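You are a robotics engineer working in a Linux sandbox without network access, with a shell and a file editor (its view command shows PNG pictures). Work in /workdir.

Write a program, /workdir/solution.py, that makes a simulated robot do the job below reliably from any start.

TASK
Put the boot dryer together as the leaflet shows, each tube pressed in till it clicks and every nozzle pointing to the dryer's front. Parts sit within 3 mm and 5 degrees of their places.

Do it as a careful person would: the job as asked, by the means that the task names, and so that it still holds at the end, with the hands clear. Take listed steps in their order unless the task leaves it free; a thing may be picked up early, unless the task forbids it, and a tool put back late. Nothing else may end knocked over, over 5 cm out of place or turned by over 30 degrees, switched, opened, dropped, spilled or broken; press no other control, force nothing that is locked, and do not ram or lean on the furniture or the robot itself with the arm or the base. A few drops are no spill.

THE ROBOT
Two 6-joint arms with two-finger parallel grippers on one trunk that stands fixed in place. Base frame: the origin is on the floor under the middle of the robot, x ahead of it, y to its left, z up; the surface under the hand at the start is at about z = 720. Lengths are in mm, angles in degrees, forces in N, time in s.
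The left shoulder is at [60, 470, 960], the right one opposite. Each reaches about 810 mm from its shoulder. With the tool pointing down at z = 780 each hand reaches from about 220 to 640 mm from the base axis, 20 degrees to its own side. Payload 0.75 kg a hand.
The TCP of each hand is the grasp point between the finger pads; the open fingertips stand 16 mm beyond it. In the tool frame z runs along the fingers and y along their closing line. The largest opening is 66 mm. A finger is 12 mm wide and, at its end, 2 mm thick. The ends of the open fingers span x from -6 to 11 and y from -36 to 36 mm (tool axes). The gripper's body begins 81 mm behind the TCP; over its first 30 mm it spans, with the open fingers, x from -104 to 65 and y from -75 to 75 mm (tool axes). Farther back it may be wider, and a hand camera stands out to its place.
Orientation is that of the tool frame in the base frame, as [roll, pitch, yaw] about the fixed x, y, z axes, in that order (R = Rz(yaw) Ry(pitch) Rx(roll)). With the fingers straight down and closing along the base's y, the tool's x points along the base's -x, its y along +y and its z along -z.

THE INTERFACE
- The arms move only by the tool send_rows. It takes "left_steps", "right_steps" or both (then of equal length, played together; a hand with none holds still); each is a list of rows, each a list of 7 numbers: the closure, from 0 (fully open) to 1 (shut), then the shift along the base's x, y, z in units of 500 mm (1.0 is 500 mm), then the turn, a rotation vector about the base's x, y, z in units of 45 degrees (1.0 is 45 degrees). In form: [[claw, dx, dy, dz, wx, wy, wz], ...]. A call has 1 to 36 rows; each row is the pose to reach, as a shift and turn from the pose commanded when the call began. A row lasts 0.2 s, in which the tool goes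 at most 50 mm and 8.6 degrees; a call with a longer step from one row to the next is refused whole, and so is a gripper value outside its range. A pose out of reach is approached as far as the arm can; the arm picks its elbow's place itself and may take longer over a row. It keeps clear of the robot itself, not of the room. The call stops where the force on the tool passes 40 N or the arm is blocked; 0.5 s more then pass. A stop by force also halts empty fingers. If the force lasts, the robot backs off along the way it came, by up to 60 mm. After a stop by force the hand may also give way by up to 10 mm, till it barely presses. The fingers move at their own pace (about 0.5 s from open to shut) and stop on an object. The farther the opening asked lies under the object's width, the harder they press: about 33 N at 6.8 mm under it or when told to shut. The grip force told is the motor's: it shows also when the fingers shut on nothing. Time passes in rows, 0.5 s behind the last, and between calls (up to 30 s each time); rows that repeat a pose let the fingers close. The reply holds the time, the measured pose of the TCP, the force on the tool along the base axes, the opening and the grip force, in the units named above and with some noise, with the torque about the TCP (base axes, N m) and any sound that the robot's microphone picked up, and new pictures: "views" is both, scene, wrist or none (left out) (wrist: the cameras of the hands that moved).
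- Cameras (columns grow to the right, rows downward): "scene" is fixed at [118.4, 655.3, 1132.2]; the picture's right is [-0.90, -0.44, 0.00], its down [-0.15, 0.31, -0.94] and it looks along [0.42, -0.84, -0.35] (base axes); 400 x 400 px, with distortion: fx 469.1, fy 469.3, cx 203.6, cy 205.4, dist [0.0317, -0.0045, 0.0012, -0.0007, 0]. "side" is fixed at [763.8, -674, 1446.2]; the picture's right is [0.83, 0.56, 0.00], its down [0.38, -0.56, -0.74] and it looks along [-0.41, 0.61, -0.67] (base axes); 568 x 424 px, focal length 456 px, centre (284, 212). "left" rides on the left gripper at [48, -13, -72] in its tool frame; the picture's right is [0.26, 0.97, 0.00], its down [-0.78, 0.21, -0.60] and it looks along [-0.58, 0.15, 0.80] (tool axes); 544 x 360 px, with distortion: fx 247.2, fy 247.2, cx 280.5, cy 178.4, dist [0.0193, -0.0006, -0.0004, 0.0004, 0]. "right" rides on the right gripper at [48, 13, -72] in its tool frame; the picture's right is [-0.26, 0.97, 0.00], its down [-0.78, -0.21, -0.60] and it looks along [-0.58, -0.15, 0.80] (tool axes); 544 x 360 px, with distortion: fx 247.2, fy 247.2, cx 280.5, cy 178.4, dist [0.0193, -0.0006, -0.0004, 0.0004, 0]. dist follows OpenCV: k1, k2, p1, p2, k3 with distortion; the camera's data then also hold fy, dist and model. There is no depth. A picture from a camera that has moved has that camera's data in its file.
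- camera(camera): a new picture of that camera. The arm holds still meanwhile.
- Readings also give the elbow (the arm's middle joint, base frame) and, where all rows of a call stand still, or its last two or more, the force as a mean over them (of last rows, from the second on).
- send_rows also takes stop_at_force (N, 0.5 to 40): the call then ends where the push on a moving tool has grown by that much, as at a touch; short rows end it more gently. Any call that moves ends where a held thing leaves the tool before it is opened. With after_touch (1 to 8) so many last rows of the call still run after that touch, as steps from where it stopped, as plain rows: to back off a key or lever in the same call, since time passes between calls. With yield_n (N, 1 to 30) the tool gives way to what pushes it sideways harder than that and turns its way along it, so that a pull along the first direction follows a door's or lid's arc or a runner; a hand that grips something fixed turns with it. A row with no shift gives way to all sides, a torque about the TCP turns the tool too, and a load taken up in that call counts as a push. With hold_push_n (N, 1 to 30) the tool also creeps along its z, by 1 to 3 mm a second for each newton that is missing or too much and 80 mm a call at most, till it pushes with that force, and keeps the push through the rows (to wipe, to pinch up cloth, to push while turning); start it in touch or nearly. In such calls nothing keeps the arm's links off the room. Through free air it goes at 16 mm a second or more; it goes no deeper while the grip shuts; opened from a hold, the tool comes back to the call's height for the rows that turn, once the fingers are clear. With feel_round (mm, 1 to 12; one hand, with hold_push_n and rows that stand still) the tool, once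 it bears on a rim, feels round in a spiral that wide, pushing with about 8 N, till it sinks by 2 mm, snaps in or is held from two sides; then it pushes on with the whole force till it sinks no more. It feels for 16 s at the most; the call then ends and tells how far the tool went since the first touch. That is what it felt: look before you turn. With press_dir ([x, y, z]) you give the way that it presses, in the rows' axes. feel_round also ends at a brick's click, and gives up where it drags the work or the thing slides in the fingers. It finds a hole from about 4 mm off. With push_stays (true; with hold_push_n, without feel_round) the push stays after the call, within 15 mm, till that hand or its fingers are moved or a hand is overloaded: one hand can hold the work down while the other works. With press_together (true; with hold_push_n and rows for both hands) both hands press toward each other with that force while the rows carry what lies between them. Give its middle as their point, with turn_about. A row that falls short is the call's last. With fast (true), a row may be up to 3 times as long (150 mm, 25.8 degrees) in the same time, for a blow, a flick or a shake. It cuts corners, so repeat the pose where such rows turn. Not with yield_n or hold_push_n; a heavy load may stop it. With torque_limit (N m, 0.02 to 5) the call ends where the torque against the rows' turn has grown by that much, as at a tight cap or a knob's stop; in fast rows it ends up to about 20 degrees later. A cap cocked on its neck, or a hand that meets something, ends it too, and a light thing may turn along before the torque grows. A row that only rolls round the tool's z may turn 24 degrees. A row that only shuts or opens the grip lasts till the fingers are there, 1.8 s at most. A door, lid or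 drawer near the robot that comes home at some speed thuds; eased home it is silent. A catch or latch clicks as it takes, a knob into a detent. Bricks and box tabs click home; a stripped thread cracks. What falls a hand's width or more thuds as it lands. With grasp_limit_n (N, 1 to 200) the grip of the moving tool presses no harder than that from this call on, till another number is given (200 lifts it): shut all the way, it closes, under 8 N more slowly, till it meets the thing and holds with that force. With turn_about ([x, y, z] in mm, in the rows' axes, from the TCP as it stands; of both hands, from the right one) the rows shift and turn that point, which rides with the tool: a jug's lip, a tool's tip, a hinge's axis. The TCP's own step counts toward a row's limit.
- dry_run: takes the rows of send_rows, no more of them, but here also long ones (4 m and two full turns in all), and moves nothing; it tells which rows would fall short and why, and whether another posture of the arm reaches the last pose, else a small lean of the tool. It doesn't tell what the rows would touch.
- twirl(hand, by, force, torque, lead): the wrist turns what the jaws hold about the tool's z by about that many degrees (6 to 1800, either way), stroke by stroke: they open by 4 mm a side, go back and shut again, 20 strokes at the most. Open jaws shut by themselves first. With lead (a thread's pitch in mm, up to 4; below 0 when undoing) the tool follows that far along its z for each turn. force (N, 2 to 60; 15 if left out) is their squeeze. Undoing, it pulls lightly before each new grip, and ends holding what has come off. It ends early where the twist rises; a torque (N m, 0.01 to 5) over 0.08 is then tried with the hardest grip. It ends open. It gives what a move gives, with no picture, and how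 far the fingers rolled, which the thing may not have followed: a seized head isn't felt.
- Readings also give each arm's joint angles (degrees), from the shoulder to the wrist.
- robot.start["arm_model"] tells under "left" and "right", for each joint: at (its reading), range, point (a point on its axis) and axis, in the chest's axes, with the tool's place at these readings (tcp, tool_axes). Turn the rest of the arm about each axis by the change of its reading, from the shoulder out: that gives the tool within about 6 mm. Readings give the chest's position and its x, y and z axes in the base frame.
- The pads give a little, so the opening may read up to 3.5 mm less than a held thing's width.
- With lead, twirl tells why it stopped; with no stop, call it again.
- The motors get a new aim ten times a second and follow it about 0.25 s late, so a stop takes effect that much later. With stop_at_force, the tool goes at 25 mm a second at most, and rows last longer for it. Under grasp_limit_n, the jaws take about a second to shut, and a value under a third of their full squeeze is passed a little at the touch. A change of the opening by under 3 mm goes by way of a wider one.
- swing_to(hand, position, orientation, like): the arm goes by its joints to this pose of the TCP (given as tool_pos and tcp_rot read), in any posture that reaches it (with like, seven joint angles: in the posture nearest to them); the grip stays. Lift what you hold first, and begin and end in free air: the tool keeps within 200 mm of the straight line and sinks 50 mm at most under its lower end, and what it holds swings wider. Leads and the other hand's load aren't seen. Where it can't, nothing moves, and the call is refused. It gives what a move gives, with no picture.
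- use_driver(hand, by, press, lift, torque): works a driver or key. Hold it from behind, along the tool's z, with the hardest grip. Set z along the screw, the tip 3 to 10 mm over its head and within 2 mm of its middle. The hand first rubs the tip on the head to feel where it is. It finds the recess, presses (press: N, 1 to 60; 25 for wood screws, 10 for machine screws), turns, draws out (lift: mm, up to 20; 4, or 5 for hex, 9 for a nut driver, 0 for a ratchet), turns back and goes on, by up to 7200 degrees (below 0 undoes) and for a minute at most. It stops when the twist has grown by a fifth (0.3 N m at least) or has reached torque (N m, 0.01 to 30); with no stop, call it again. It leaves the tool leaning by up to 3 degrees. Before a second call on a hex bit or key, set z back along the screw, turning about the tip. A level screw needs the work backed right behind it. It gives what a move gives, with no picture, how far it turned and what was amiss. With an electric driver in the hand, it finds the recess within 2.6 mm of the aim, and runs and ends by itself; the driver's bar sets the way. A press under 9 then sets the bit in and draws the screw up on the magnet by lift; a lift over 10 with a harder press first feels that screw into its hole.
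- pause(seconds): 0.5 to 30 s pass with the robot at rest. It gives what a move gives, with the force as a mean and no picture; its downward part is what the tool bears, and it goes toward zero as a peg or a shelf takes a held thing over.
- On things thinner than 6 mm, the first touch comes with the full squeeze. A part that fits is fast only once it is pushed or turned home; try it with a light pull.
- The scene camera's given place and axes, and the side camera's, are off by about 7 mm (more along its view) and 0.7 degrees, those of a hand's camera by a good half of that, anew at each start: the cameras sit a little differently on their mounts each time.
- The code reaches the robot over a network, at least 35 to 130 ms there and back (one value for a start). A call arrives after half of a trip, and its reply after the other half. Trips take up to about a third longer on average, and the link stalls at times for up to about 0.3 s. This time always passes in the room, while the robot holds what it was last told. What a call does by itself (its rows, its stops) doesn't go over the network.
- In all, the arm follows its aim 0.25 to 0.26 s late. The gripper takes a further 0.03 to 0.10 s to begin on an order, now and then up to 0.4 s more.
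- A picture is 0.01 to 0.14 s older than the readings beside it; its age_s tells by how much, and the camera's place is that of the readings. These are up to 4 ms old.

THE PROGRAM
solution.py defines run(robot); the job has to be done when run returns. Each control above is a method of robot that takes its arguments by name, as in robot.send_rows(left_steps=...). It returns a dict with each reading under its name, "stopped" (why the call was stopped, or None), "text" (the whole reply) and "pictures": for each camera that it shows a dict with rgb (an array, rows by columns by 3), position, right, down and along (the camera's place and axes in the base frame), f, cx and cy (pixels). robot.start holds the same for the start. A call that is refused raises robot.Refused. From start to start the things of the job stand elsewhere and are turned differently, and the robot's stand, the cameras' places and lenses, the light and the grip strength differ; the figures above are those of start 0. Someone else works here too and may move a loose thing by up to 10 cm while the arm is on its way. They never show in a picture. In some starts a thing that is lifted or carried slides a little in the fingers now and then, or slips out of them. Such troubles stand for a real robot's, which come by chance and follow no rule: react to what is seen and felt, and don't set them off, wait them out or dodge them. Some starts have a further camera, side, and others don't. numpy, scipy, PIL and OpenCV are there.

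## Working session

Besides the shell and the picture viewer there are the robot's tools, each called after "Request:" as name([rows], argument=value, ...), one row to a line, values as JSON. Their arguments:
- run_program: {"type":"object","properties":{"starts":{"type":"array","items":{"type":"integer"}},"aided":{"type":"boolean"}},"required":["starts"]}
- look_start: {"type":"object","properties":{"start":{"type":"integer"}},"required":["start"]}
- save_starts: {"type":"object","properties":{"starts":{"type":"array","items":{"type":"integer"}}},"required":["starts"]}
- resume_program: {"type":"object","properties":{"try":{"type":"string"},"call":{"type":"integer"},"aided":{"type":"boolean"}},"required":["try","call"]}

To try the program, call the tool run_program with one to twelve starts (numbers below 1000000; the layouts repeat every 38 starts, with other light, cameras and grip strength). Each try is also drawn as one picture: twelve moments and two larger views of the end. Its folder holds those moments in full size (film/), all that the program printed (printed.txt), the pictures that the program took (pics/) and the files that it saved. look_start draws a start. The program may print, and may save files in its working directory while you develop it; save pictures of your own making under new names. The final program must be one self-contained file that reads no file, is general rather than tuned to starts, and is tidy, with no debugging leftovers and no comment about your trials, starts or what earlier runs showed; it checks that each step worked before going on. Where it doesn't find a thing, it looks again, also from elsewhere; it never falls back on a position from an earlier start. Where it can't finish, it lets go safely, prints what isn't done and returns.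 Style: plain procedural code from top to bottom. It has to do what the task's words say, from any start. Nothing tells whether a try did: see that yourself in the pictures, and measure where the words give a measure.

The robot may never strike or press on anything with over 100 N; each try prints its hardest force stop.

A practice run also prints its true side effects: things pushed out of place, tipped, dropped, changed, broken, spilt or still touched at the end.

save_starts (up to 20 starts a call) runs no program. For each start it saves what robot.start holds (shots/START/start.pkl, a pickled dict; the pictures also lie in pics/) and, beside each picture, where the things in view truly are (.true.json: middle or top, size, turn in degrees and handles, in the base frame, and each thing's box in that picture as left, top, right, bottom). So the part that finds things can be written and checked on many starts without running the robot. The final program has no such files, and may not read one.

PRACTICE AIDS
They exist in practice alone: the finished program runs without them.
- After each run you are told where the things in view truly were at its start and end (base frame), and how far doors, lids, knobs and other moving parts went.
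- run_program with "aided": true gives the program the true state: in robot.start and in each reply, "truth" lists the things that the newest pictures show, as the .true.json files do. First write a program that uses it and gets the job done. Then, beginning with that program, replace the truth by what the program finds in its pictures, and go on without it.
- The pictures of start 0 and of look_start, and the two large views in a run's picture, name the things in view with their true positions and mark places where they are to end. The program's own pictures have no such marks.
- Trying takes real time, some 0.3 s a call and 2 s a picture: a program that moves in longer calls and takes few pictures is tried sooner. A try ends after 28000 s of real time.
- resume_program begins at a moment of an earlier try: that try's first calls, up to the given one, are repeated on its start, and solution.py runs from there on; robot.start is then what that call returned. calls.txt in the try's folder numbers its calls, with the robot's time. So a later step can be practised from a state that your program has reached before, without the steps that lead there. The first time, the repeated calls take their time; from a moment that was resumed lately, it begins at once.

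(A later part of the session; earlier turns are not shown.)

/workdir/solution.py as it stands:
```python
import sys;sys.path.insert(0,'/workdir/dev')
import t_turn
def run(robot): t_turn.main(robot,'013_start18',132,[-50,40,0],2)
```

```bash
cd /workdir; cat src/g_find.py; cat dev/harness.py
```

```text
# ---------------------------------------------------------------- finding the board and the parts

TABLE_HEIGHT = 720
MESH["board and base"] = join([MESH["board"], MESH["base"]])
LYING = {"long": [about_y(90)], "short": [about_y(90)],
         "orange": [about((1, 0, 0), 90), about((1, 0, 0), -90), about_y(-65)],
         "teal": [about((1, 0, 0), 90), about((1, 0, 0), -90), about_y(-73)]}
SPOTS = [(0, 270, -75), (0, 270, -15), (0, -270, 75), (0, -270, 15), (-120, 130, -40), (-120, -130, 40), (0, 0, 0),
         (-130, 330, -40), (-130, -330, 40), (90, 130, -20), (90, -130, 20), (0, 430, 0), (0, -430, 0)]     # x, y, azimuth


def shift_scores(view, kind, pose, shifts, blur, count=70):
    """How well a thing's outline lies on a picture's edges, for each of many shifts of its pose."""
    pose = view["camera"] @ pose
    line = outline(view, MESH[kind], pose, 4.0)
    line = subset(line, ~hidden_by(line["at"] + 0.4 * line["out"], MESH[kind], pose))
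    some = subset(line, slice(None, None, len(line["at"]) // count + 1))
    points = some["at"] + (shifts @ view["camera"][:3, :3].T)[:, None]
    return edge_scores(view, points, some["along"], blur) / max(len(some["at"]), 1)


def fit_pose(views, kind, pose, doubt, others=()):
    """Fits one thing to pictures whose cameras are known. Returns its pose and each picture's match and size."""
    start, prior = pose, inv(doubt)
    for reach in (4, 3, 2, 1.5, 1.2, 1):
        known, pull, quality = prior.copy(), -prior @ untwist(inv(start) @ pose), []
        for view in views:
            seen = view["camera"] @ pose
            line, = seen_outlines(view, [(kind, seen)], [(thing["kind"], view["camera"] @ thing["pose"]) for thing in others])
            offset, weight = match_edges(view, line, reach)
            motion = pixel_motion(view, line, seen)
            known += (motion.T * weight * EDGE_WEIGHT) @ motion
            pull += (motion.T * weight * EDGE_WEIGHT) @ offset
            quality.append((weight.sum(), len(weight)))
        pose = pose @ twist(np.linalg.solve(known, pull))
    return pose, np.array(quality)


def board_in(picture):
    """The board's pose in the robot's frame as one picture shows it, and how well it matches there."""
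    view = dict(make_view(picture), camera=inv(camera_pose(picture)))
    shifts = grid(np.arange(-70, 71, 7), np.arange(-70, 71, 7), [0])
    guesses = [frame(about_z(yaw), (x, y, TABLE_HEIGHT + MAT_OVER_TABLE))
               for x, y, yaw in grid((330, 470, 610), (-210, -70, 70, 210), np.arange(-30, 31, 3))]
    scores = np.array([shift_scores(view, "board and base", pose, shifts, 3, 250) for pose in guesses])
    fits = [fit_pose([view], "board and base", shifted(guesses[k], shifts[scores[k].argmax()]), spread(12, 12, 8, 1, 1, 2))
            for k in np.argsort(-scores.max(1))[:5]]
    pose, ((matched, count),) = max(fits, key=lambda fit: fit[1][0, 0] / (fit[1][0, 1] + 100))
    return pose, matched / (count + 100)


def find_board():
    """Finds the board with one camera after another, then again with the hands raised; returns whether it did."""
    pictures = NOW["reply"]["pictures"]
    for swivel in (None, 30, 55):
        if swivel:
            for hand in SIDE:
                follow(hand, [np.r_[read_joints(hand)[0], PARKED[1:]], PARKED])
            follow("right", [PARKED + (swivel, 15, 0, 0, -15, 0)])
            pictures = {name: note(NOW["robot"].camera(camera=name))["pictures"][name] for name in pictures}
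        for name in [name for name in ("side", "scene", "right", "left") if name in pictures]:
            pose, match = board_in(pictures[name])
            if match > 0.45:
                NOW["stand"] = inv(frame(about_z(heading(pose[:3, 0])), (*pose[:2, 3], TABLE_HEIGHT + MAT_OVER_TABLE)))
                return True
    return False


def colour_share(view, kind, points):
    """How many of these points (..., points, 3) show a nozzle's colour; tubes and base have none to go by."""
    red, green, blue = np.moveaxis(view["level"][pixel_index(view, project(view, points @ view["camera"][:3, :3].T + view["camera"][:3, 3]))], -1, 0)
    shown = (red - green > 0.36) & (green - blue > 0.3) if kind == "orange" else (green - red > 0.4) & (np.abs(green - blue) < 0.25)
    return shown.mean(-1) if kind in NOZZLE_BEND else np.ones(shown.shape[:-1])


def floor_height(points):
    on_mat = (np.abs(points[:, :2] - MAT_MIDDLE) < np.add(MAT_HALF, 5)).all(1)
    on_base = (np.abs(place(inv(THINGS[1]["pose"]), points)[:, :2]) < BASE_HALF).all(1) & (THINGS[1]["state"] != "lost")
    return np.where(on_base, BASE_TOP, np.where(on_mat, 0, -MAT_OVER_TABLE))


def seated_guesses(kind):
    """Pairs of a pose and shifts of it, for the places that are made for a thing: pegs, sockets, holders, tubes."""
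    poses = [seat_pose(seat) for seat in SEATS if seat["kind"] == kind and seat["on"]]
    if kind in NOZZLE_BEND:
        poses += [seat_pose(seat) for seat in spare_seats(kind)]
        poses = [pose @ frame(about_z(yaw)) for pose in poses for yaw in range(0, 360, 15)]
    else:
        poses += [frame(at=(*at, 0)) for at in PEGS] if kind in TUBE_LENGTH else [np.eye(4)]
    return [(pose, np.zeros((1, 3))) for pose in poses]


def loose_guesses(kind, views):
    """Pairs of a pose and shifts of it, for every way in which a thing may stand or lie where these pictures look."""
    if kind == "base":
        shifts = grid(np.arange(-60, 61, 5), np.arange(-60, 61, 5), [0])
        return [(frame(about_z(yaw), (x, y, 0)), shifts) for x, y, yaw in grid((-60, 60), (-60, 60), np.arange(-45, 46, 3))]
    yaws = range(0, 360, 15 if kind in NOZZLE_BEND else 8)
    turns = [about_z(yaw) @ lying for lying in LYING[kind] for yaw in yaws]
    turns += [about_z(yaw) for yaw in (yaws if kind in NOZZLE_BEND else [0])]
    guesses = []
    for cell in grid(np.arange(-200, 141, 110), np.arange(-440, 441, 110), [0]):
        spots = cell + grid(np.arange(-55, 55, 5), np.arange(-55, 55, 5), [0.0])
        spots[:, 2] = floor_height(spots)
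        middles = spots[:, None] + [20 * UP, 40 * UP]
        spots = spots[np.sum([colour_share(view, kind, middles) * in_sight(view, place(view["camera"], spots + 20 * UP))
                              for view in views], axis=0) > 0]
        for rotation in turns if len(spots) else []:
            middle, low = rotation @ SECTIONS[kind][:, 0].mean(0), (MESH[kind]["points"] @ rotation[2]).min()
            guesses.append((frame(rotation, spots.mean(0) - [*middle[:2], low]), spots - spots.mean(0)))
    return guesses


def unexplained(view):
    """The view without the edges that belong to known things."""
    free = np.ones(view["sight"].shape, np.uint8)
    for line in seen_outlines(view, [(thing["kind"], view["camera"] @ thing["pose"]) for thing in known_things()]):
        free[pixel_index(view, project(view, line["at"]))] = 0
    return dict(view, maps={}, sight=view["sight"] * cv2.erode(free, np.ones((5, 5))))


def core_of(kind):
    """Points along the middle of a thing."""
    return SECTIONS[kind][1::2, 0] if kind in SECTIONS else np.zeros((1, 3))


def stands_free(kind, pose):
    solids = [solid for thing in known_things()[1:] for solid in solids_of(thing)]
    return kind == "base" or gaps(pose[None], np.c_[core_of(kind), np.full(len(core_of(kind)), 8)], solids)[0] > 0


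def fit_guesses(views, masked, kind, guesses):
    """Fits the most promising guesses, no more than three at one place; returns each one's match, kind and pose."""
    core, ranked, finds = core_of(kind), [], []
    for pose, shifts in guesses:
        points = place(pose, core) + shifts[:, None]
        scores = np.zeros(len(shifts))
        for view in [view for view in masked if in_sight(view, place(view["camera"], points.reshape(-1, 3))).any()]:
            scores += shift_scores(view, kind, pose, shifts, 2) + 0.5 * colour_share(view, kind, points) * (kind in NOZZLE_BEND)
        ranked.append((scores.max(), shifted(pose, shifts[scores.argmax()])))
    for _, pose in sorted(ranked, key=lambda pair: -pair[0])[:80]:
        near = sum(norm(place(pose, core).mean(0) - place(other, core).mean(0)) < 40 for _, _, other in finds)
        if near < 3 and len(finds) < 8 and stands_free(kind, pose):
            pose, quality = fit_pose(views, kind, pose, loose_doubt(kind, 4), known_things())
            colour = max(colour_share(view, kind, place(pose, core)) for view in views)
            finds.append((quality[:, 0].sum() / (quality[:, 1].sum() + 15) * min(1, 2 * colour), kind, pose))
    return finds


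def loose_doubt(kind, size):
    """The uncertainty of a thing's pose that is known to about so many mm; the base stays flat on the mat."""
    return size ** 2 * (spread(1, 1, 0.05, 0.025, 0.025, 0.4) if kind == "base" else spread(1, 1, 0.6, 1, 1, 2))


def lost_things(*kinds):
    return [thing for thing in THINGS if thing["state"] == "lost" and (thing["kind"] in kinds or not kinds)]


def find_lost(views, anywhere):
    """Seeks the lost things in these pictures, in their usual places or anywhere, and takes the surest first."""
    for group in (["base"], NOZZLE_BEND, TUBE_LENGTH):
        masked = [unexplained(view) for view in views] if lost_things(*group) else []
        finds = [find for kind in group if lost_things(kind)
                 for find in fit_guesses(views, masked, kind, loose_guesses(kind, views) if anywhere else seated_guesses(kind))]
        for match, kind, pose in sorted(finds, key=lambda find: -find[0] * (1.15 if find[1] == "long" else 1)):
            if match > 0.5 and lost_things(kind) and stands_free(kind, pose):
                found = lost_things(kind)[0]
                set_pose(found, pose)
                found.update(state="loose", doubt=loose_doubt(kind, 1.5))


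def look_over(spot, azimuth, distance=330):
    """Takes a picture of a point from above, with whichever hand does that best; returns the view or None."""
    options = []
    for hand, tilt in [(hand, tilt) for hand in SIDE for tilt in (0, 15, 30, 45)]:
        tools = pointing(YAWS, tilt, spot) @ frame(at=distance * about_y(-20)[:, 2] * -1 + (-45, 0, 78))
        costs = pose_costs(hand, tools, room_solids(), load=ARMS[hand]["holds"]) + tilt / 15 + np.abs(wrapped(YAWS - azimuth)) / 30
        options.append((costs.min() + 2 * (spot[1] * SIDE[hand] > 0) + 20 * bool(ARMS[hand]["holds"]), hand, tools[costs.argmin()]))
    cost, hand, tool = min(options, key=lambda option: option[0])
    return look(hand) if np.isfinite(cost) and travel(hand, tool) else None


def survey(spots, least):
    """Looks over one spot after another, at least so many, till nothing is lost; returns whether that is so."""
    views = []
    for count, (x, y, azimuth) in enumerate(spots, 1):
        view = look_over(np.array([x, y, 30.0]), azimuth)
        views += [view] if view else []
        if views and count >= least:
            find_lost(views[-4:], anywhere=False)
            find_lost(views[-least:], anywhere=True)
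            if not lost_things():
                return True
    return False


def seek_lost():
    """Looks for what is lost, first round the place where it was last seen."""
    x, y, _ = lost_things()[0]["pose"][:3, 3]
    azimuth = heading(np.array([x, y]) - place(NOW["stand"], shoulder("left" if y > 0 else "right"))[:2])
    return survey([(x, y, azimuth - 35), (x, y, azimuth + 35)] + sorted(SPOTS, key=lambda spot: np.hypot(spot[0] - x, spot[1] - y)), 2)
"""Dev only: logs every call, picture and step of a run."""
import pickle,time,copy,traceback,numpy as np,cv2,ctypes
cv2.setNumThreads(1)
import scipy.linalg
    for fn in ('scipy_openblas_set_num_threads64_','scipy_openblas_set_num_threads','openblas_set_num_threads'):
        try: getattr(ctypes.CDLL(lib),fn)(1)
        except Exception: pass
LOG=[];W0=time.time()
T0=time.process_time();np.set_printoptions(suppress=True,linewidth=250,formatter=dict(float=lambda x:f'{x:.1f}'))
def say(*a):
    with open('dbg.txt','a') as f: print(*[round(x,2)+0. if isinstance(x,float) else x for x in a],file=f)
class Spy:
    def __init__(s,robot): s.robot=robot;s.start=robot.start;s.Refused=robot.Refused;s.n=0;s.truth=robot.start.get('truth');s.board=None;s.note()
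    def note(s):
        for t in s.truth or []:
            if 'board' in t['name']: s.board=np.array([t['centre'][0]+30,t['centre'][1],731.5])
    def __getattr__(s,name):
        def call(**kw):
            r=getattr(s.robot,name)(**kw);s.n+=1;s.truth=r.get('truth',s.truth);s.note()
            LOG.append((name,kw,{k:v for k,v in r.items() if k not in('pictures','truth','text')}))
            if name=='camera' and 'heard' in r.get('text',''): say('!! camera',r['text'])
            h='left' if 'left_steps' in kw or kw.get('hand')=='left' else 'right'
            if name!='camera' and 't' in r:
                extra=[l for l in r['text'].split('\n') if not l.startswith(('left_','right_','chest','t:')) and 'joints allow' not in l]
                say(f'    #{s.n} mv',h[0],r['t'],len(kw.get(h+'_steps',[])),np.array(r[h+'_tool_pos']),'F',np.array(r[h+'_force']),'w',r[h+'_grip_width'],'q',np.round(np.delete(r[h+'_joint angles'],2)).astype(int),{k:v for k,v in kw.items() if 'steps' not in k} or '',('!! '+str(extra)) if extra else '')
            return r
        return call
def pose_of(S,t):
    if t['state']!='held': return t['pose']
    h=[h for h in S.SIDE if S.ARMS[h]['holds'] is t][0];return S.true_tool(h)@t['grip']
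def err(S,spy,t):
    c=[u for u in spy.truth or [] if t['kind'] in u['name']]
    if not c or spy.board is None or t['kind']=='board': return ''
    P=S.MESH[t['kind']]['points'];pose=pose_of(S,t);m=S.place(pose,(P.min(0)+P.max(0))/2*(1 if t['kind']!='base' else 0)+(0 if t['kind']!='base' else np.array([0,0,37.5])))
    u=min(c,key=lambda u:S.norm(u['centre']-spy.board-m));d=m-(u['centre']-spy.board)
    y=S.wrapped(S.heading(pose[:3,0])-u['yaw']-90)
    return '('+','.join(f'{x:.0f}' for x in d)+(f' y{y:.1f}' if t['kind'] not in S.TUBE_LENGTH else '')+(f" t{S.lean(pose):.0f}/{u['tilt']:.0f}" if u['tilt'] or S.lean(pose)>1 else '')+')'
def overlay(S,view,name):
    arm=S.ARMS[view['hand']];things=S.known_things(view['hand'])
    lines=S.seen_outlines(view,[(t['kind'],view['mount']@t['grip'] if t is arm['holds'] else view['camera']@t['pose']) for t in things])
    s=1.5;im=cv2.resize(view['rgb'][:,:,::-1],None,fx=s,fy=s,interpolation=cv2.INTER_CUBIC)
    for l in lines:
        for p in S.project(view,l['at']): cv2.circle(im,tuple(int(x) for x in np.round((p+.5)*s-.5)),0,(255,0,255),-1)
    cv2.putText(im,name,(5,530),0,.7,(0,255,0),2);cv2.imwrite(f'ov_{name}.jpg',im,[1,88])
def brief(S,x):
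    if isinstance(x,dict):
        if 'pose' in x: return f"{x['kind']}@{x['pose'][:3,3]}"
        if 'depth' in x: return f"seat{S.seat_pose(x)[:3,3]}" if x['on'] else 'seat?'
        if 'tool' in x and 'part' in x:
            T=x['tool'];return f"plan({x['cost']:.1f} {x['hand']} {brief(S,x['part'])} h{T[2,3]:.0f} t{180-S.lean(T):.0f} rel{S.heading(T[:3,2]-T[:3,0]):.0f})"
        return 'view'
    if isinstance(x,(tuple,list)): return '['+' '.join(brief(S,y) for y in x[:2])+']'
    if isinstance(x,np.ndarray) and x.shape==(4,4): return f'{x[:3,3]}y{S.heading(x[:3,0]):.0f}t{S.lean(x):.0f}'
    if isinstance(x,float): return f'{x:.2f}'
    return str(x)
def watch(S,robot):
    spy=Spy(robot);learn=S.learn_from
    def learn2(view):
        h=view['hand'];t0=S.true_tool(h)
        pickle.dump(dict(view={k:v for k,v in view.items() if k not in('level','slopes','maps','sight','holds','rgb')},jpg=cv2.imencode('.png',view['rgb'])[1],THINGS=S.THINGS,SEATS=S.SEATS,ARMS=S.ARMS,stand=S.NOW['stand'],reply={k:v for k,v in S.NOW['reply'].items() if k!='pictures'},board=spy.board,truth=spy.truth),open(f'st_{spy.n:03d}.pkl','wb'))
        v=learn(view);overlay(S,view,f'{spy.n:03d}')
        say(f'   #{spy.n} look',h[0],'' if v['sure'] else 'UNSURE',S.difference(view['tool'],t0),' '.join(f"{t['kind'][:2]}{'*' if t['state']=='held' else ''}:{t['match']:.2f}/{t['count']}"+(err(S,spy,t) if t['count']>60 else '') for t in S.known_things(h) if t.get('count',0)>15))
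        return v
    S.learn_from=learn2
    def wrap(name,before):
        f=getattr(S,name)
        def g(*a,**k):
            args=' '.join(brief(S,x) for x in a if not isinstance(x,(Spy,list)))
            if before: say('>',name,args,'cpu',round(time.process_time()-T0))
            r=f(*a,**k)
            if not before or name in('work_on','survey','turn_to'): say(' <',name,args,'=',brief(S,r),(S.offset_from(a[1],S.load_pose(a[0])) if name in('hover','lower','insert','turn_to') and S.ARMS[a[0]]['holds'] else ''),f"{S.offset_from(a[0],a[1]['pose'])} yaw {S.yaw_in(a[0],a[1]['pose']):.1f} lean {S.lean(a[1]['pose']):.1f}" if name=='sits_right' else '')
            return r
        setattr(S,name,g)
    for n in ('work_on','grasp','set_down','survey','let_go','look_over','lay_down','inspect_dryer','turn_to'): wrap(n,True)
    fg=S.fit_guesses
    def fg2(views,masked,kind,guesses):
        r=fg(views,masked,kind,guesses);say('  finds',kind,len(guesses),'cpu',round(time.process_time()-T0),' '.join(f'{m:.2f}{brief(S,p)}' for m,k,p in sorted(r,key=lambda f:-f[0])[:6]));return r
    S.fit_guesses=fg2
    for n in ('board_in','choose_seat','choose_turn','hover','lower','insert','sits_right'): wrap(n,False)
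    for n in ('travel','go_straight','settle','is_there','clear_way','lift','check_load'):
        def wrap2(n=n,f=getattr(S,n)):
            def g(*a,**k):
                r=f(*a,**k)
                if r is None or (isinstance(r,(bool,np.bool_)) and not r): say(' !! FAILED',n,' '.join(brief(S,x) for x in a))
                return r
            setattr(S,n,g)
        wrap2()
    return spy
def main(S,robot):
    try: S.run(watch(S,robot))
    except Exception: say(traceback.format_exc());raise
    finally: say('END cpu',round(time.process_time()-T0),'wall',round(time.time()-W0));pickle.dump(LOG,open('log.pkl','wb'))
```

```bash
cd /workdir; cat src/h_job.py
```

```text
# ---------------------------------------------------------------- checking


def is_there(view, thing):
    """Whether a standing thing matches the picture just taken, if need be after fitting it anew."""
    for size in (3, 8):
        if thing["count"] > 50 and thing["match"] < 0.55:
            refit(view, thing, doubt=loose_doubt(thing["kind"], size))
    return thing["count"] <= 50 or thing["match"] > FAIR_MATCH


def holding(hand):
    return 30 < read_opening(hand) < 43 and ARMS[hand]["claw"] == 1


def load_pose(hand):
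    return true_tool(hand) @ ARMS[hand]["holds"]["grip"]


def load_height(hand, seat):
    return offset_from(seat, load_pose(hand))[2]


def slide_doubt(kind, grip):
    """How a held part can move between the pads: along its axis, across it, round the closing line and round its axis."""
    closing, pads = inv(grip)[:3, 1], inv(grip)[:3, 3]
    ways = np.array([np.r_[10 * UP, 0, 0, 0], np.r_[2 * np.cross(closing, UP), 0, 0, 0],
                     7 * np.r_[np.radians(np.cross(pads, closing)), closing], np.r_[0, 0, 0, 10 * UP] * (kind in NOZZLE_BEND)])
    return ways.T @ ways + spread(*[0.4] * 6)


def swung_grips(view, part):
    """The three likeliest poses in the hand of a part that has swung far round the closing line."""
    grips = frame(about_y(np.arange(-150, 151, 8)), (3, 0, 6)) @ frame(at=(-3, 0, -6)) @ part["grip"]
    shifts = grid(np.arange(-16, 17, 4), [0], np.arange(-16, 17, 4))
    scores = np.array([shift_scores(dict(view, camera=view["mount"]), part["kind"], grip, shifts, 3, 150) for grip in grips])
    return [shifted(grips[k], shifts[scores[k].argmax()]) for k in np.argsort(-scores.max(1))[:3]]


def check_load(hand, freedom):
    """Sees how the held part lies in the fingers now. Returns the view, or None if the part has left the hand."""
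    if not holding(hand):
        return None
    part = ARMS[hand]["holds"]
    part["doubt"] = part["doubt"] + spread(0.7, 0.7, 1, 1, 1, 1) * freedom ** 2
    view = look(hand)
    for width, enough in ((1, max(0.66, part["best"] - 0.08)), (1, 0.6), (2, 0.55)):
        if part["match"] < enough:
            refit(view, part, doubt=slide_doubt(part["kind"], part["grip"]) * width ** 2)
    for grip in swung_grips(view, part) if part["match"] < FAIR_MATCH else []:
        refit(view, part, grip=grip, doubt=slide_doubt(part["kind"], grip))
    part["best"] = part["match"]
    return view if holding(hand) else None


def doubt_base(size):
    """Allows for the base having slid by about so many mm, and puts its tubes back where the sockets hold them."""
    THINGS[1]["doubt"] = THINGS[1]["doubt"] + loose_doubt("base", size)
    for seat in SEATS:
        if seat["kind"] in TUBE_LENGTH and seat["part"]:
            seat["part"].update(pose=seat_pose(seat), doubt=spread(0.3, 0.3, 0.3, 0.15, 0.15, 0.15))


def sits_right(seat, part, within):
    """Whether a part is home in its seat and, if it is a nozzle, points to the front within so many degrees."""
    home = norm(offset_from(seat, part["pose"])) < within and lean(part["pose"]) < within + 1
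    return part["state"] == "fast" and (part["kind"] in TUBE_LENGTH or home and abs(yaw_in(seat, part["pose"])) < within)


def inspect_dryer():
    """Looks at the dryer from two sides. What neither picture shows is lost, and a seat that isn't right is open again."""
    things = [THINGS[1]] + [part for part in THINGS if part["state"] == "fast"]
    verdicts = [[] for _ in things]
    doubt_base(2)
    for part in things:
        part["doubt"] = part["doubt"] + spread(0.3, 0.3, 1, 0.3, 0.3, 2) * (part["kind"] in NOZZLE_BEND)
    for azimuth in (-40, 40):
        view = look_over(place(THINGS[1]["pose"], 150 * UP), azimuth, 280)
        for thing, verdict in zip(things, verdicts):
            verdict += [is_there(view, thing)] if view and thing["count"] > 50 else []
    for thing, verdict in zip(things, verdicts):
        if verdict and not any(verdict) and THINGS[1]["state"] != "lost":
            thing["state"] = "lost"
    for seat in SEATS:
        if seat["part"] and not sits_right(seat, seat["part"], 3.2):
            seat["part"] = None


# ---------------------------------------------------------------- taking a part and setting it in


def grasp(plan):
    """Closes the hand on the part, watching it on the way in; returns whether the hand holds it."""
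    hand, part = plan["hand"], plan["part"]
    if not travel(hand, backed(part["pose"] @ plan["tool"], STAND_OFF)):
        return False
    for back, within in ((STAND_OFF, 6), (STAND_OFF / 2, 4), (0, 2.5)):
        reached = settle(hand, backed(part["pose"] @ plan["tool"], back), within)
        if not is_there(look(hand), part):
            part["state"] = "lost"
        if not reached or part["state"] == "lost":
            go_straight(hand, backed(true_tool(hand), STAND_OFF - back), 0.6)
            return False
    settle(hand, part["pose"] @ plan["tool"], 2.5)
    set_claw(hand, 1)
    part.update(grip=inv(true_tool(hand)) @ part["pose"], state="held", best=0)
    ARMS[hand]["holds"] = part
    return check_load(hand, 2) is not None


def lift(hand):
    """Draws the held part straight up out of its seat; returns whether the hand still holds it."""
    clear = load_pose(hand)[2, 3] + RAISE - 5
    for _ in range(3):
        missing = clear - load_pose(hand)[2, 3]
        if missing > 12:
            go_straight(hand, shifted(true_tool(hand), missing * UP), 0.3)
            if not check_load(hand, 1.5):
                return False
    return True


def let_go(hand):
    """Opens the hand, backs it off and sees where the part stands."""
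    part = ARMS[hand]["holds"]
    part.update(pose=load_pose(hand), state="loose" if read_opening(hand) > 30 else "lost", doubt=loose_doubt(part["kind"], 2))
    ARMS[hand]["holds"] = None
    set_claw(hand, 0)
    if not go_straight(hand, backed(true_tool(hand), STAND_OFF), 0.6):
        go_straight(hand, shifted(true_tool(hand), RAISE * UP), 0.6)
    if part["state"] == "loose" and not is_there(look(hand), part):
        part["state"] = "lost"


def tool_over(hand, seat, yaw, height):
    """The tool's pose that holds the part upright, with this yaw, so high over its place on the seat."""
    return seat_pose(seat) @ frame(about_z(yaw), height * UP) @ inv(ARMS[hand]["holds"]["grip"])


def hover(hand, seat, yaw):
    """Brings the held part's foot down to just over the seat's rim, by sight; returns whether it is there."""
    part = ARMS[hand]["holds"]
    planned = part["grip"]
    if not travel(hand, tool_over(hand, seat, yaw, RAISE)):
        return False
    for heights in ([], [22], [16, 12]):
        for height in heights:
            if not go_straight(hand, tool_over(hand, seat, yaw, seat["depth"] + height), 0.5):
                return False
        view = check_load(hand, 0.5 if heights else 1.5)
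        if view is None or part["match"] < FAIR_MATCH or np.abs(difference(part["grip"], planned)).max() > 5:
            return False
        if seat["on"] is not THINGS[0] and not (is_there(view, THINGS[1]) and is_there(view, seat["on"])) and not part["inspected"]:
            part["inspected"] = True
            go_straight(hand, shifted(true_tool(hand), RAISE * UP), 0.6)
            inspect_dryer()
            return False
    return True


def lower(hand, seat, yaw):
    """Lowers the held part in small steps till it clicks or goes no deeper, and returns whether it did either.

    Over the rim each step corrects its aim. The lag is how far the part has stayed behind the steps:
    the soft joints press the harder the greater it is.
    """
    clicks, lag, floor = NOW["clicks"], 0, min(load_height(hand, seat), 0) - 6
    for _ in range(60):
        height = load_height(hand, seat)
        firm = NOW["clicks"] > clicks or lag > (14 if seat["clicks"] and height < 8 else 6)
        if firm or height < floor or not holding(hand):
            break
        touching = height < seat["depth"] - 2 or lag > 3
        went = go_straight(hand, shifted(true_tool(hand), -3 * UP) if touching else tool_over(hand, seat, yaw, height - 3))
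        lag = max(lag + 2 - (height - load_height(hand, seat)), 0)
        if not went:
            break
    if lag > 2:
        send(hand, [np.r_[1.5 * lag * UP, 0, 0, 0]])
    return firm


def insert(hand, seat, yaw):
    """Presses the held part into its seat; returns whether it is home.

    Where it binds, the hand lines it up anew. Where it lands on the rim, the hand aims again and at last feels for the hole.
    """
    clicks = NOW["clicks"]
    for attempt in range(5):
        firm = lower(hand, seat, yaw)
        doubt_base(1.5)
        if seat["clicks"] and NOW["clicks"] > clicks:
            return True
        if not check_load(hand, 1.5):
            return False
        height = load_height(hand, seat)
        if height < 3 and (firm or not seat["clicks"]):
            return True
        if attempt >= 2 and height > 3:
            send(hand, [np.zeros(6)] * 3, hold_push_n=10, feel_round=4, press_dir=[0, 0, -1])
            doubt_base(4)
            check_load(hand, 1.5)
        elif height > seat["depth"] - 3:
            go_straight(hand, tool_over(hand, seat, yaw, height + 6), 0.5)
            check_load(hand, 0.5)
        else:
            go_straight(hand, tool_over(hand, seat, yaw, height), 0.5)
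    return False


def turn_to(hand, seat, yaw):
    """Turns a nozzle that is held on its tube to this yaw, by sight, and presses it down again."""
    for step in range(10):
        now = yaw_in(seat, load_pose(hand))
        if abs(wrapped(yaw - now)) < 1.2:
            break
        arc = now + np.linspace(0, np.clip(wrapped(yaw - now), -25, 25), 6)[1:]
        path = true_posture(hand, np.array([tool_over(hand, seat, angle, -1) for angle in arc]))
        if joint_room(path).min() < -3 or not follow(hand, path, 0.5) or not check_load(hand, 1):
            break
    if step:
        lower(hand, seat, yaw)


def set_down(plan):
    """Carries the held part to its goal, or to a spare seat on the way there, and presses it in.

    Returns the seat that its foot is in and whether it is home there.
    """
    hand, part, goal = plan["hand"], plan["part"], plan["seats"][0]
    part["inspected"] = False
    for attempt in range(8):
        if not holding(hand) or (lost_things("base") and not seek_lost()):
            break
        if plan["seats"][0] is goal and (attempt == 5 or goal["on"]["state"] == "lost" or choose_seat(plan) is None):
            seats = spare_seats(part["kind"])
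            plan = dict(plan, seats=seats, standing=finishing_costs(part, [goal] + seats)[0][1:])
        choice = choose_seat(plan)
        if choice is None:
            break
        seat, yaw = plan["seats"][choice[0]], YAWS[choice[1]]
        plan["standing"][choice] += 1.5
        if hover(hand, seat, yaw):
            home = insert(hand, seat, yaw)
            if home and seat is goal and part["kind"] in NOZZLE_BEND:
                turn_to(hand, seat, yaw)
            if home or sits_in(seat, load_pose(hand)):
                return seat, home
            lift(hand)
    return None, False


def lay_down(hand):
    """Lowers the held part onto a free spot of the mat, however it lies in the fingers."""
    part, solids = ARMS[hand]["holds"], room_solids()
    spots = grid(np.arange(-140, 101, 40), np.arange(-330, 331, 55), [0])
    spots = spots[np.argsort(-gaps(frame(at=spots), np.array([[0, 0, 20, 0]]), solids[:5] + solids[7:], 100))[:12]]
    tools = np.vstack([pointing(YAWS, tilt, (0, 0, 0)) for tilt in range(0, 61, 15)])
    heights = place(tools @ part["grip"], MESH[part["kind"]]["points"])[..., 2]
    ways = grid(np.arange(len(spots)), np.arange(len(tools)), (0, 20))
    tools = shifted(tools[ways[:, 1]], spots[ways[:, 0]] + np.outer(ways[:, 2] - heights.min(1)[ways[:, 1]], UP))
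    cost = work_costs(hand, tools, solids) + (heights.mean(1) - heights.min(1))[ways[:, 1]] / 10 + ways[:, 2] / 5
    cost += last_resort(gaps(shifted(tools, 30 * UP), part_balls(part["kind"], part["grip"]), solids), 3, ROOMY)
    tool = tools[cost.argmin()]
    if np.isfinite(cost.min()) and travel(hand, shifted(tool, RAISE * UP)):
        lower(hand, dict(on=THINGS[0], at=(tool @ part["grip"])[:3, 3], depth=np.inf, clicks=False), 0)


def move_part(plan):
    """Takes a part, brings it a step nearer to its goal and lets it go; returns whether it was pressed home there."""
    hand, goal, seat, home = plan["hand"], plan["seats"][0], None, False
    if grasp(plan):
        if plan["in_place"]:
            yaw = yaw_in(goal, load_pose(hand))
            seat, home = goal, insert(hand, goal, yaw)
            if home and goal["kind"] in NOZZLE_BEND:
                turn_to(hand, goal, choose_turn(plan, yaw))
        elif lift(hand):
            seat, home = set_down(plan)
            if seat is None and holding(hand):
                lay_down(hand)
    if ARMS[hand]["holds"]:
        let_go(hand)
    return seat is goal and home


# ---------------------------------------------------------------- the job


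def work_on(seat):
    """Makes one move toward filling a seat; returns False if no part can be brought there."""
    if "socket" in seat:
        seat["on"] = seat["socket"]["part"]
    parts = [part for part in known_things() if part["kind"] == seat["kind"]]
    parts = [part for part in parts if sits_in(seat, part["pose"])] or [part for part in parts if part["state"] == "loose"]
    plan = min((plan_move(part, seat) for part in parts), key=lambda plan: plan["cost"], default=None)
    if plan is None or not np.isfinite(plan["cost"]):
        return False
    part, home = plan["part"], move_part(plan)
    if part["state"] == "loose" and (home if part["kind"] in TUBE_LENGTH else sits_in(seat, part["pose"])):
        part["state"] = "fast"
    if sits_right(seat, part, 2.2 + 0.15 * seat["tries"]):
        seat["part"] = part
        doubt_base(0)
    part["failures"] += not home
    return True


def open_seats():
    return [seat for seat in SEATS if not seat["part"]]


def assemble():
    """Fills the first open seat again and again, till an inspection finds all of them right or one can't be filled."""
    while open_seats() and open_seats()[0]["tries"] < 10:
        seat = open_seats()[0]
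        seat["tries"] += 1
        if lost_things():
            seek_lost()
        if lost_things("base") or not work_on(seat):
            seat["tries"] += 4
            survey(SPOTS[:4], 4)
        if not open_seats():
            inspect_dryer()


def begin(robot):
    """Calibrates both hands' cameras, finds the board and the parts; returns whether the board was found."""
    NOW.update(robot=robot, reply=robot.start, clicks=0)
    for hand in SIDE:
        set_up_arm(hand)
        ARMS[hand]["mount"], _ = calibrate_mount(hand, make_view(robot.start["pictures"][hand]))
    if not find_board():
        return False
    THINGS[:] = [dict(kind=kind, pose=np.eye(4), state="lost", failures=0) for kind in ["board", "base", *SECTIONS, *SECTIONS]]
    THINGS[0].update(state="loose", doubt=spread(*[0.001] * 6))
    THINGS[1].update(state="loose", doubt=loose_doubt("base", 0.5))
    set_up_seats()
    survey(SPOTS, 4)
    return True


def set_up_seats():
    SEATS.clear()
    for tube, nozzle in (("long", "orange"), ("short", "teal")):
        empty = dict(depth=SPIGOT, clicks=False, part=None, tries=0)
        sockets = [dict(empty, kind=tube, on=THINGS[1], at=(*at, SOCKET_TOP - SPIGOT), clicks=True) for at in SOCKETS[tube]]
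        SEATS.extend(sockets + [dict(empty, kind=nozzle, on=None, at=(0, 0, TUBE_LENGTH[tube] - SPIGOT), socket=socket)
                                for socket in sockets[::-1]])


def run(robot):
    if not begin(robot):
        print("Not done: the work board was not found, so nothing was put together.")
        return
    assemble()
    for hand in SIDE:
        park(hand)
    for seat in open_seats():
        side = "left" if seat.get("socket", seat)["at"][1] > 0 else "right"
        print(f"Not done: the {side} {seat['kind']} {'tube' if seat['kind'] in TUBE_LENGTH else 'nozzle'} is not in its place.")
```

```bash
cd /workdir; printf "import sys;sys.path.insert(0,'/workdir/dev')\nimport core,harness\ndef run(robot): harness.main(core,robot)\n" > solution.py; cat tools/near.py tools/ov.py tools/zoom.py dev/replay.py; python3 tools/zoom.py 013_start4:181 013_start17:139 013_start0:144 2>&1 | tail -5
```

```text
import sys,time,re,glob;sys.path.insert(0,'/workdir/dev')
import replay as R,core as S,harness as H,numpy as np
cases=[]
for run in ['013_start0','013_start17','013_start18','013_start16','013_start1','013_start4','013_start9','013_start14']:
    on=False;ns=[]
    for l in open(f'/workdir/runs/{run}/dbg.txt'):
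        if '> grasp' in l: on='orange' in l and 't20 rel0' in l
        m=re.match(r'\s*#(\d+) look.*or\*',l)
        if on and m and int(m[1]) not in ns: ns.append(int(m[1]))
    cases+=[(run,n) for n in ns[1:(2 if run=='013_start18' else 5):2]]
for near in (15,30,40):
    S.NEAR=near;print('NEAR',near)
    for run,n in cases:
        view,spy=R.load(run,n)
        for t in S.THINGS:
            if t['state']=='fitted': t['state']='fast'
        p=view['holds'];p['doubt']=p['doubt']+S.spread(0.7,0.7,1,1,1,1)*4
        S.learn_from(view);p['doubt']=p['doubt']+S.spread(0.7,0.7,1,1,1,1);S.learn_from(view)
        print('  ',run,n,f"{p['match']:.2f}/{p['count']}",H.err(S,spy,p),[H.err(S,spy,t) for t in S.THINGS if t['kind']=='long' and t['count']>60])
import sys,cv2,numpy as np,glob
d=sys.argv[1];ims=[cv2.imread(glob.glob(f'runs/{d}{"" if "_start" in d else "*"}/ov_{int(n):03d}.jpg')[0]) for n in sys.argv[2:]]
if len(ims)%2: ims.append(ims[0]*0)
cv2.imwrite('v/o.jpg',np.vstack([np.hstack(ims[i:i+2]) for i in range(0,len(ims),2)]),[1,92])
import sys;sys.path.insert(0,'/workdir/dev')
from replay import *
from core import *
ims=[]
for a in sys.argv[1:]:
    run,n=a.split(':');v,spy=load(run,n);learn_from(v);print(a,line(v,spy))
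    things=known_things(v['hand']);lines=seen_outlines(v,[(t['kind'],v['mount']@t['grip'] if t is v['holds'] else v['camera']@t['pose']) for t in things])
    s=2.6;im=cv2.resize(((v['rgb'][:,:,::-1]/255.)**.7*255).astype(np.uint8),None,fx=s,fy=s,interpolation=cv2.INTER_CUBIC)
    for l in lines:
        o,w=match_edges(v,l,1.5)
        for p,ww in zip(project(v,l['at']),w): cv2.circle(im,tuple(int(x) for x in np.round((p+.5)*s-.5)),1,(0,255,0) if ww>.4 else (255,0,255),-1)
    ims.append(im[:,int(120*s):int(430*s)])
if len(ims)%2: ims.append(ims[0]*0)
cv2.imwrite('v/o.jpg',np.vstack([np.hstack(ims[i:i+2]) for i in range(0,len(ims),2)]),[1,92])
import sys,pickle,glob,cv2,numpy as np
sys.path.insert(0,'/workdir/dev')
import core as S,harness as H
class Spy: pass
def load(run,n,state=True):
    d=pickle.load(open(glob.glob(f'/workdir/runs/{run}{"" if "_start" in run else "*"}/st_{int(n):03d}.pkl')[0],'rb'))
    if state:
        S.THINGS[:]=d['THINGS'];S.SEATS[:]=d.get('SEATS',[]);S.ARMS.update(d['ARMS']);S.NOW.update(stand=d['stand'],reply=d['reply'],clicks=0)
    rgb=cv2.imdecode(d['jpg'],1);v=d['view'];L=v['lens']
    view=S.make_view(dict(rgb=rgb,f=L[0,0],fy=L[1,1],cx=L[0,2],cy=L[1,2]))
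    view.update(v);S.mask_fingers(view,v['hand'])
    view['holds']=d['ARMS'][v['hand']]['holds']
    spy=Spy();spy.truth=d['truth'];spy.board=d['board']
    return view,spy
def line(view,spy):
    return ' '.join(f"{t['kind'][:2]}{'*' if t['state']=='held' else ''}:{t['match']:.2f}/{t['count']}"+(H.err(S,spy,t) if t['count']>60 else '') for t in S.known_things(view['hand']) if t.get('count',0)>15)
013_start4:181 bo:0.88/143 or*:0.29/630(0,-1,1 y-0.7) te:0.81/81(-0,0,1 y0.1)
013_start17:139 bo:0.90/129 or*:0.24/413(1,-0,-1 y0.9 t2/1) te:0.76/30
013_start0:144 bo:0.89/165 or*:0.82/665(0,-1,-2 y-0.7) te:0.60/86(-0,0,0 y-2.2)
```

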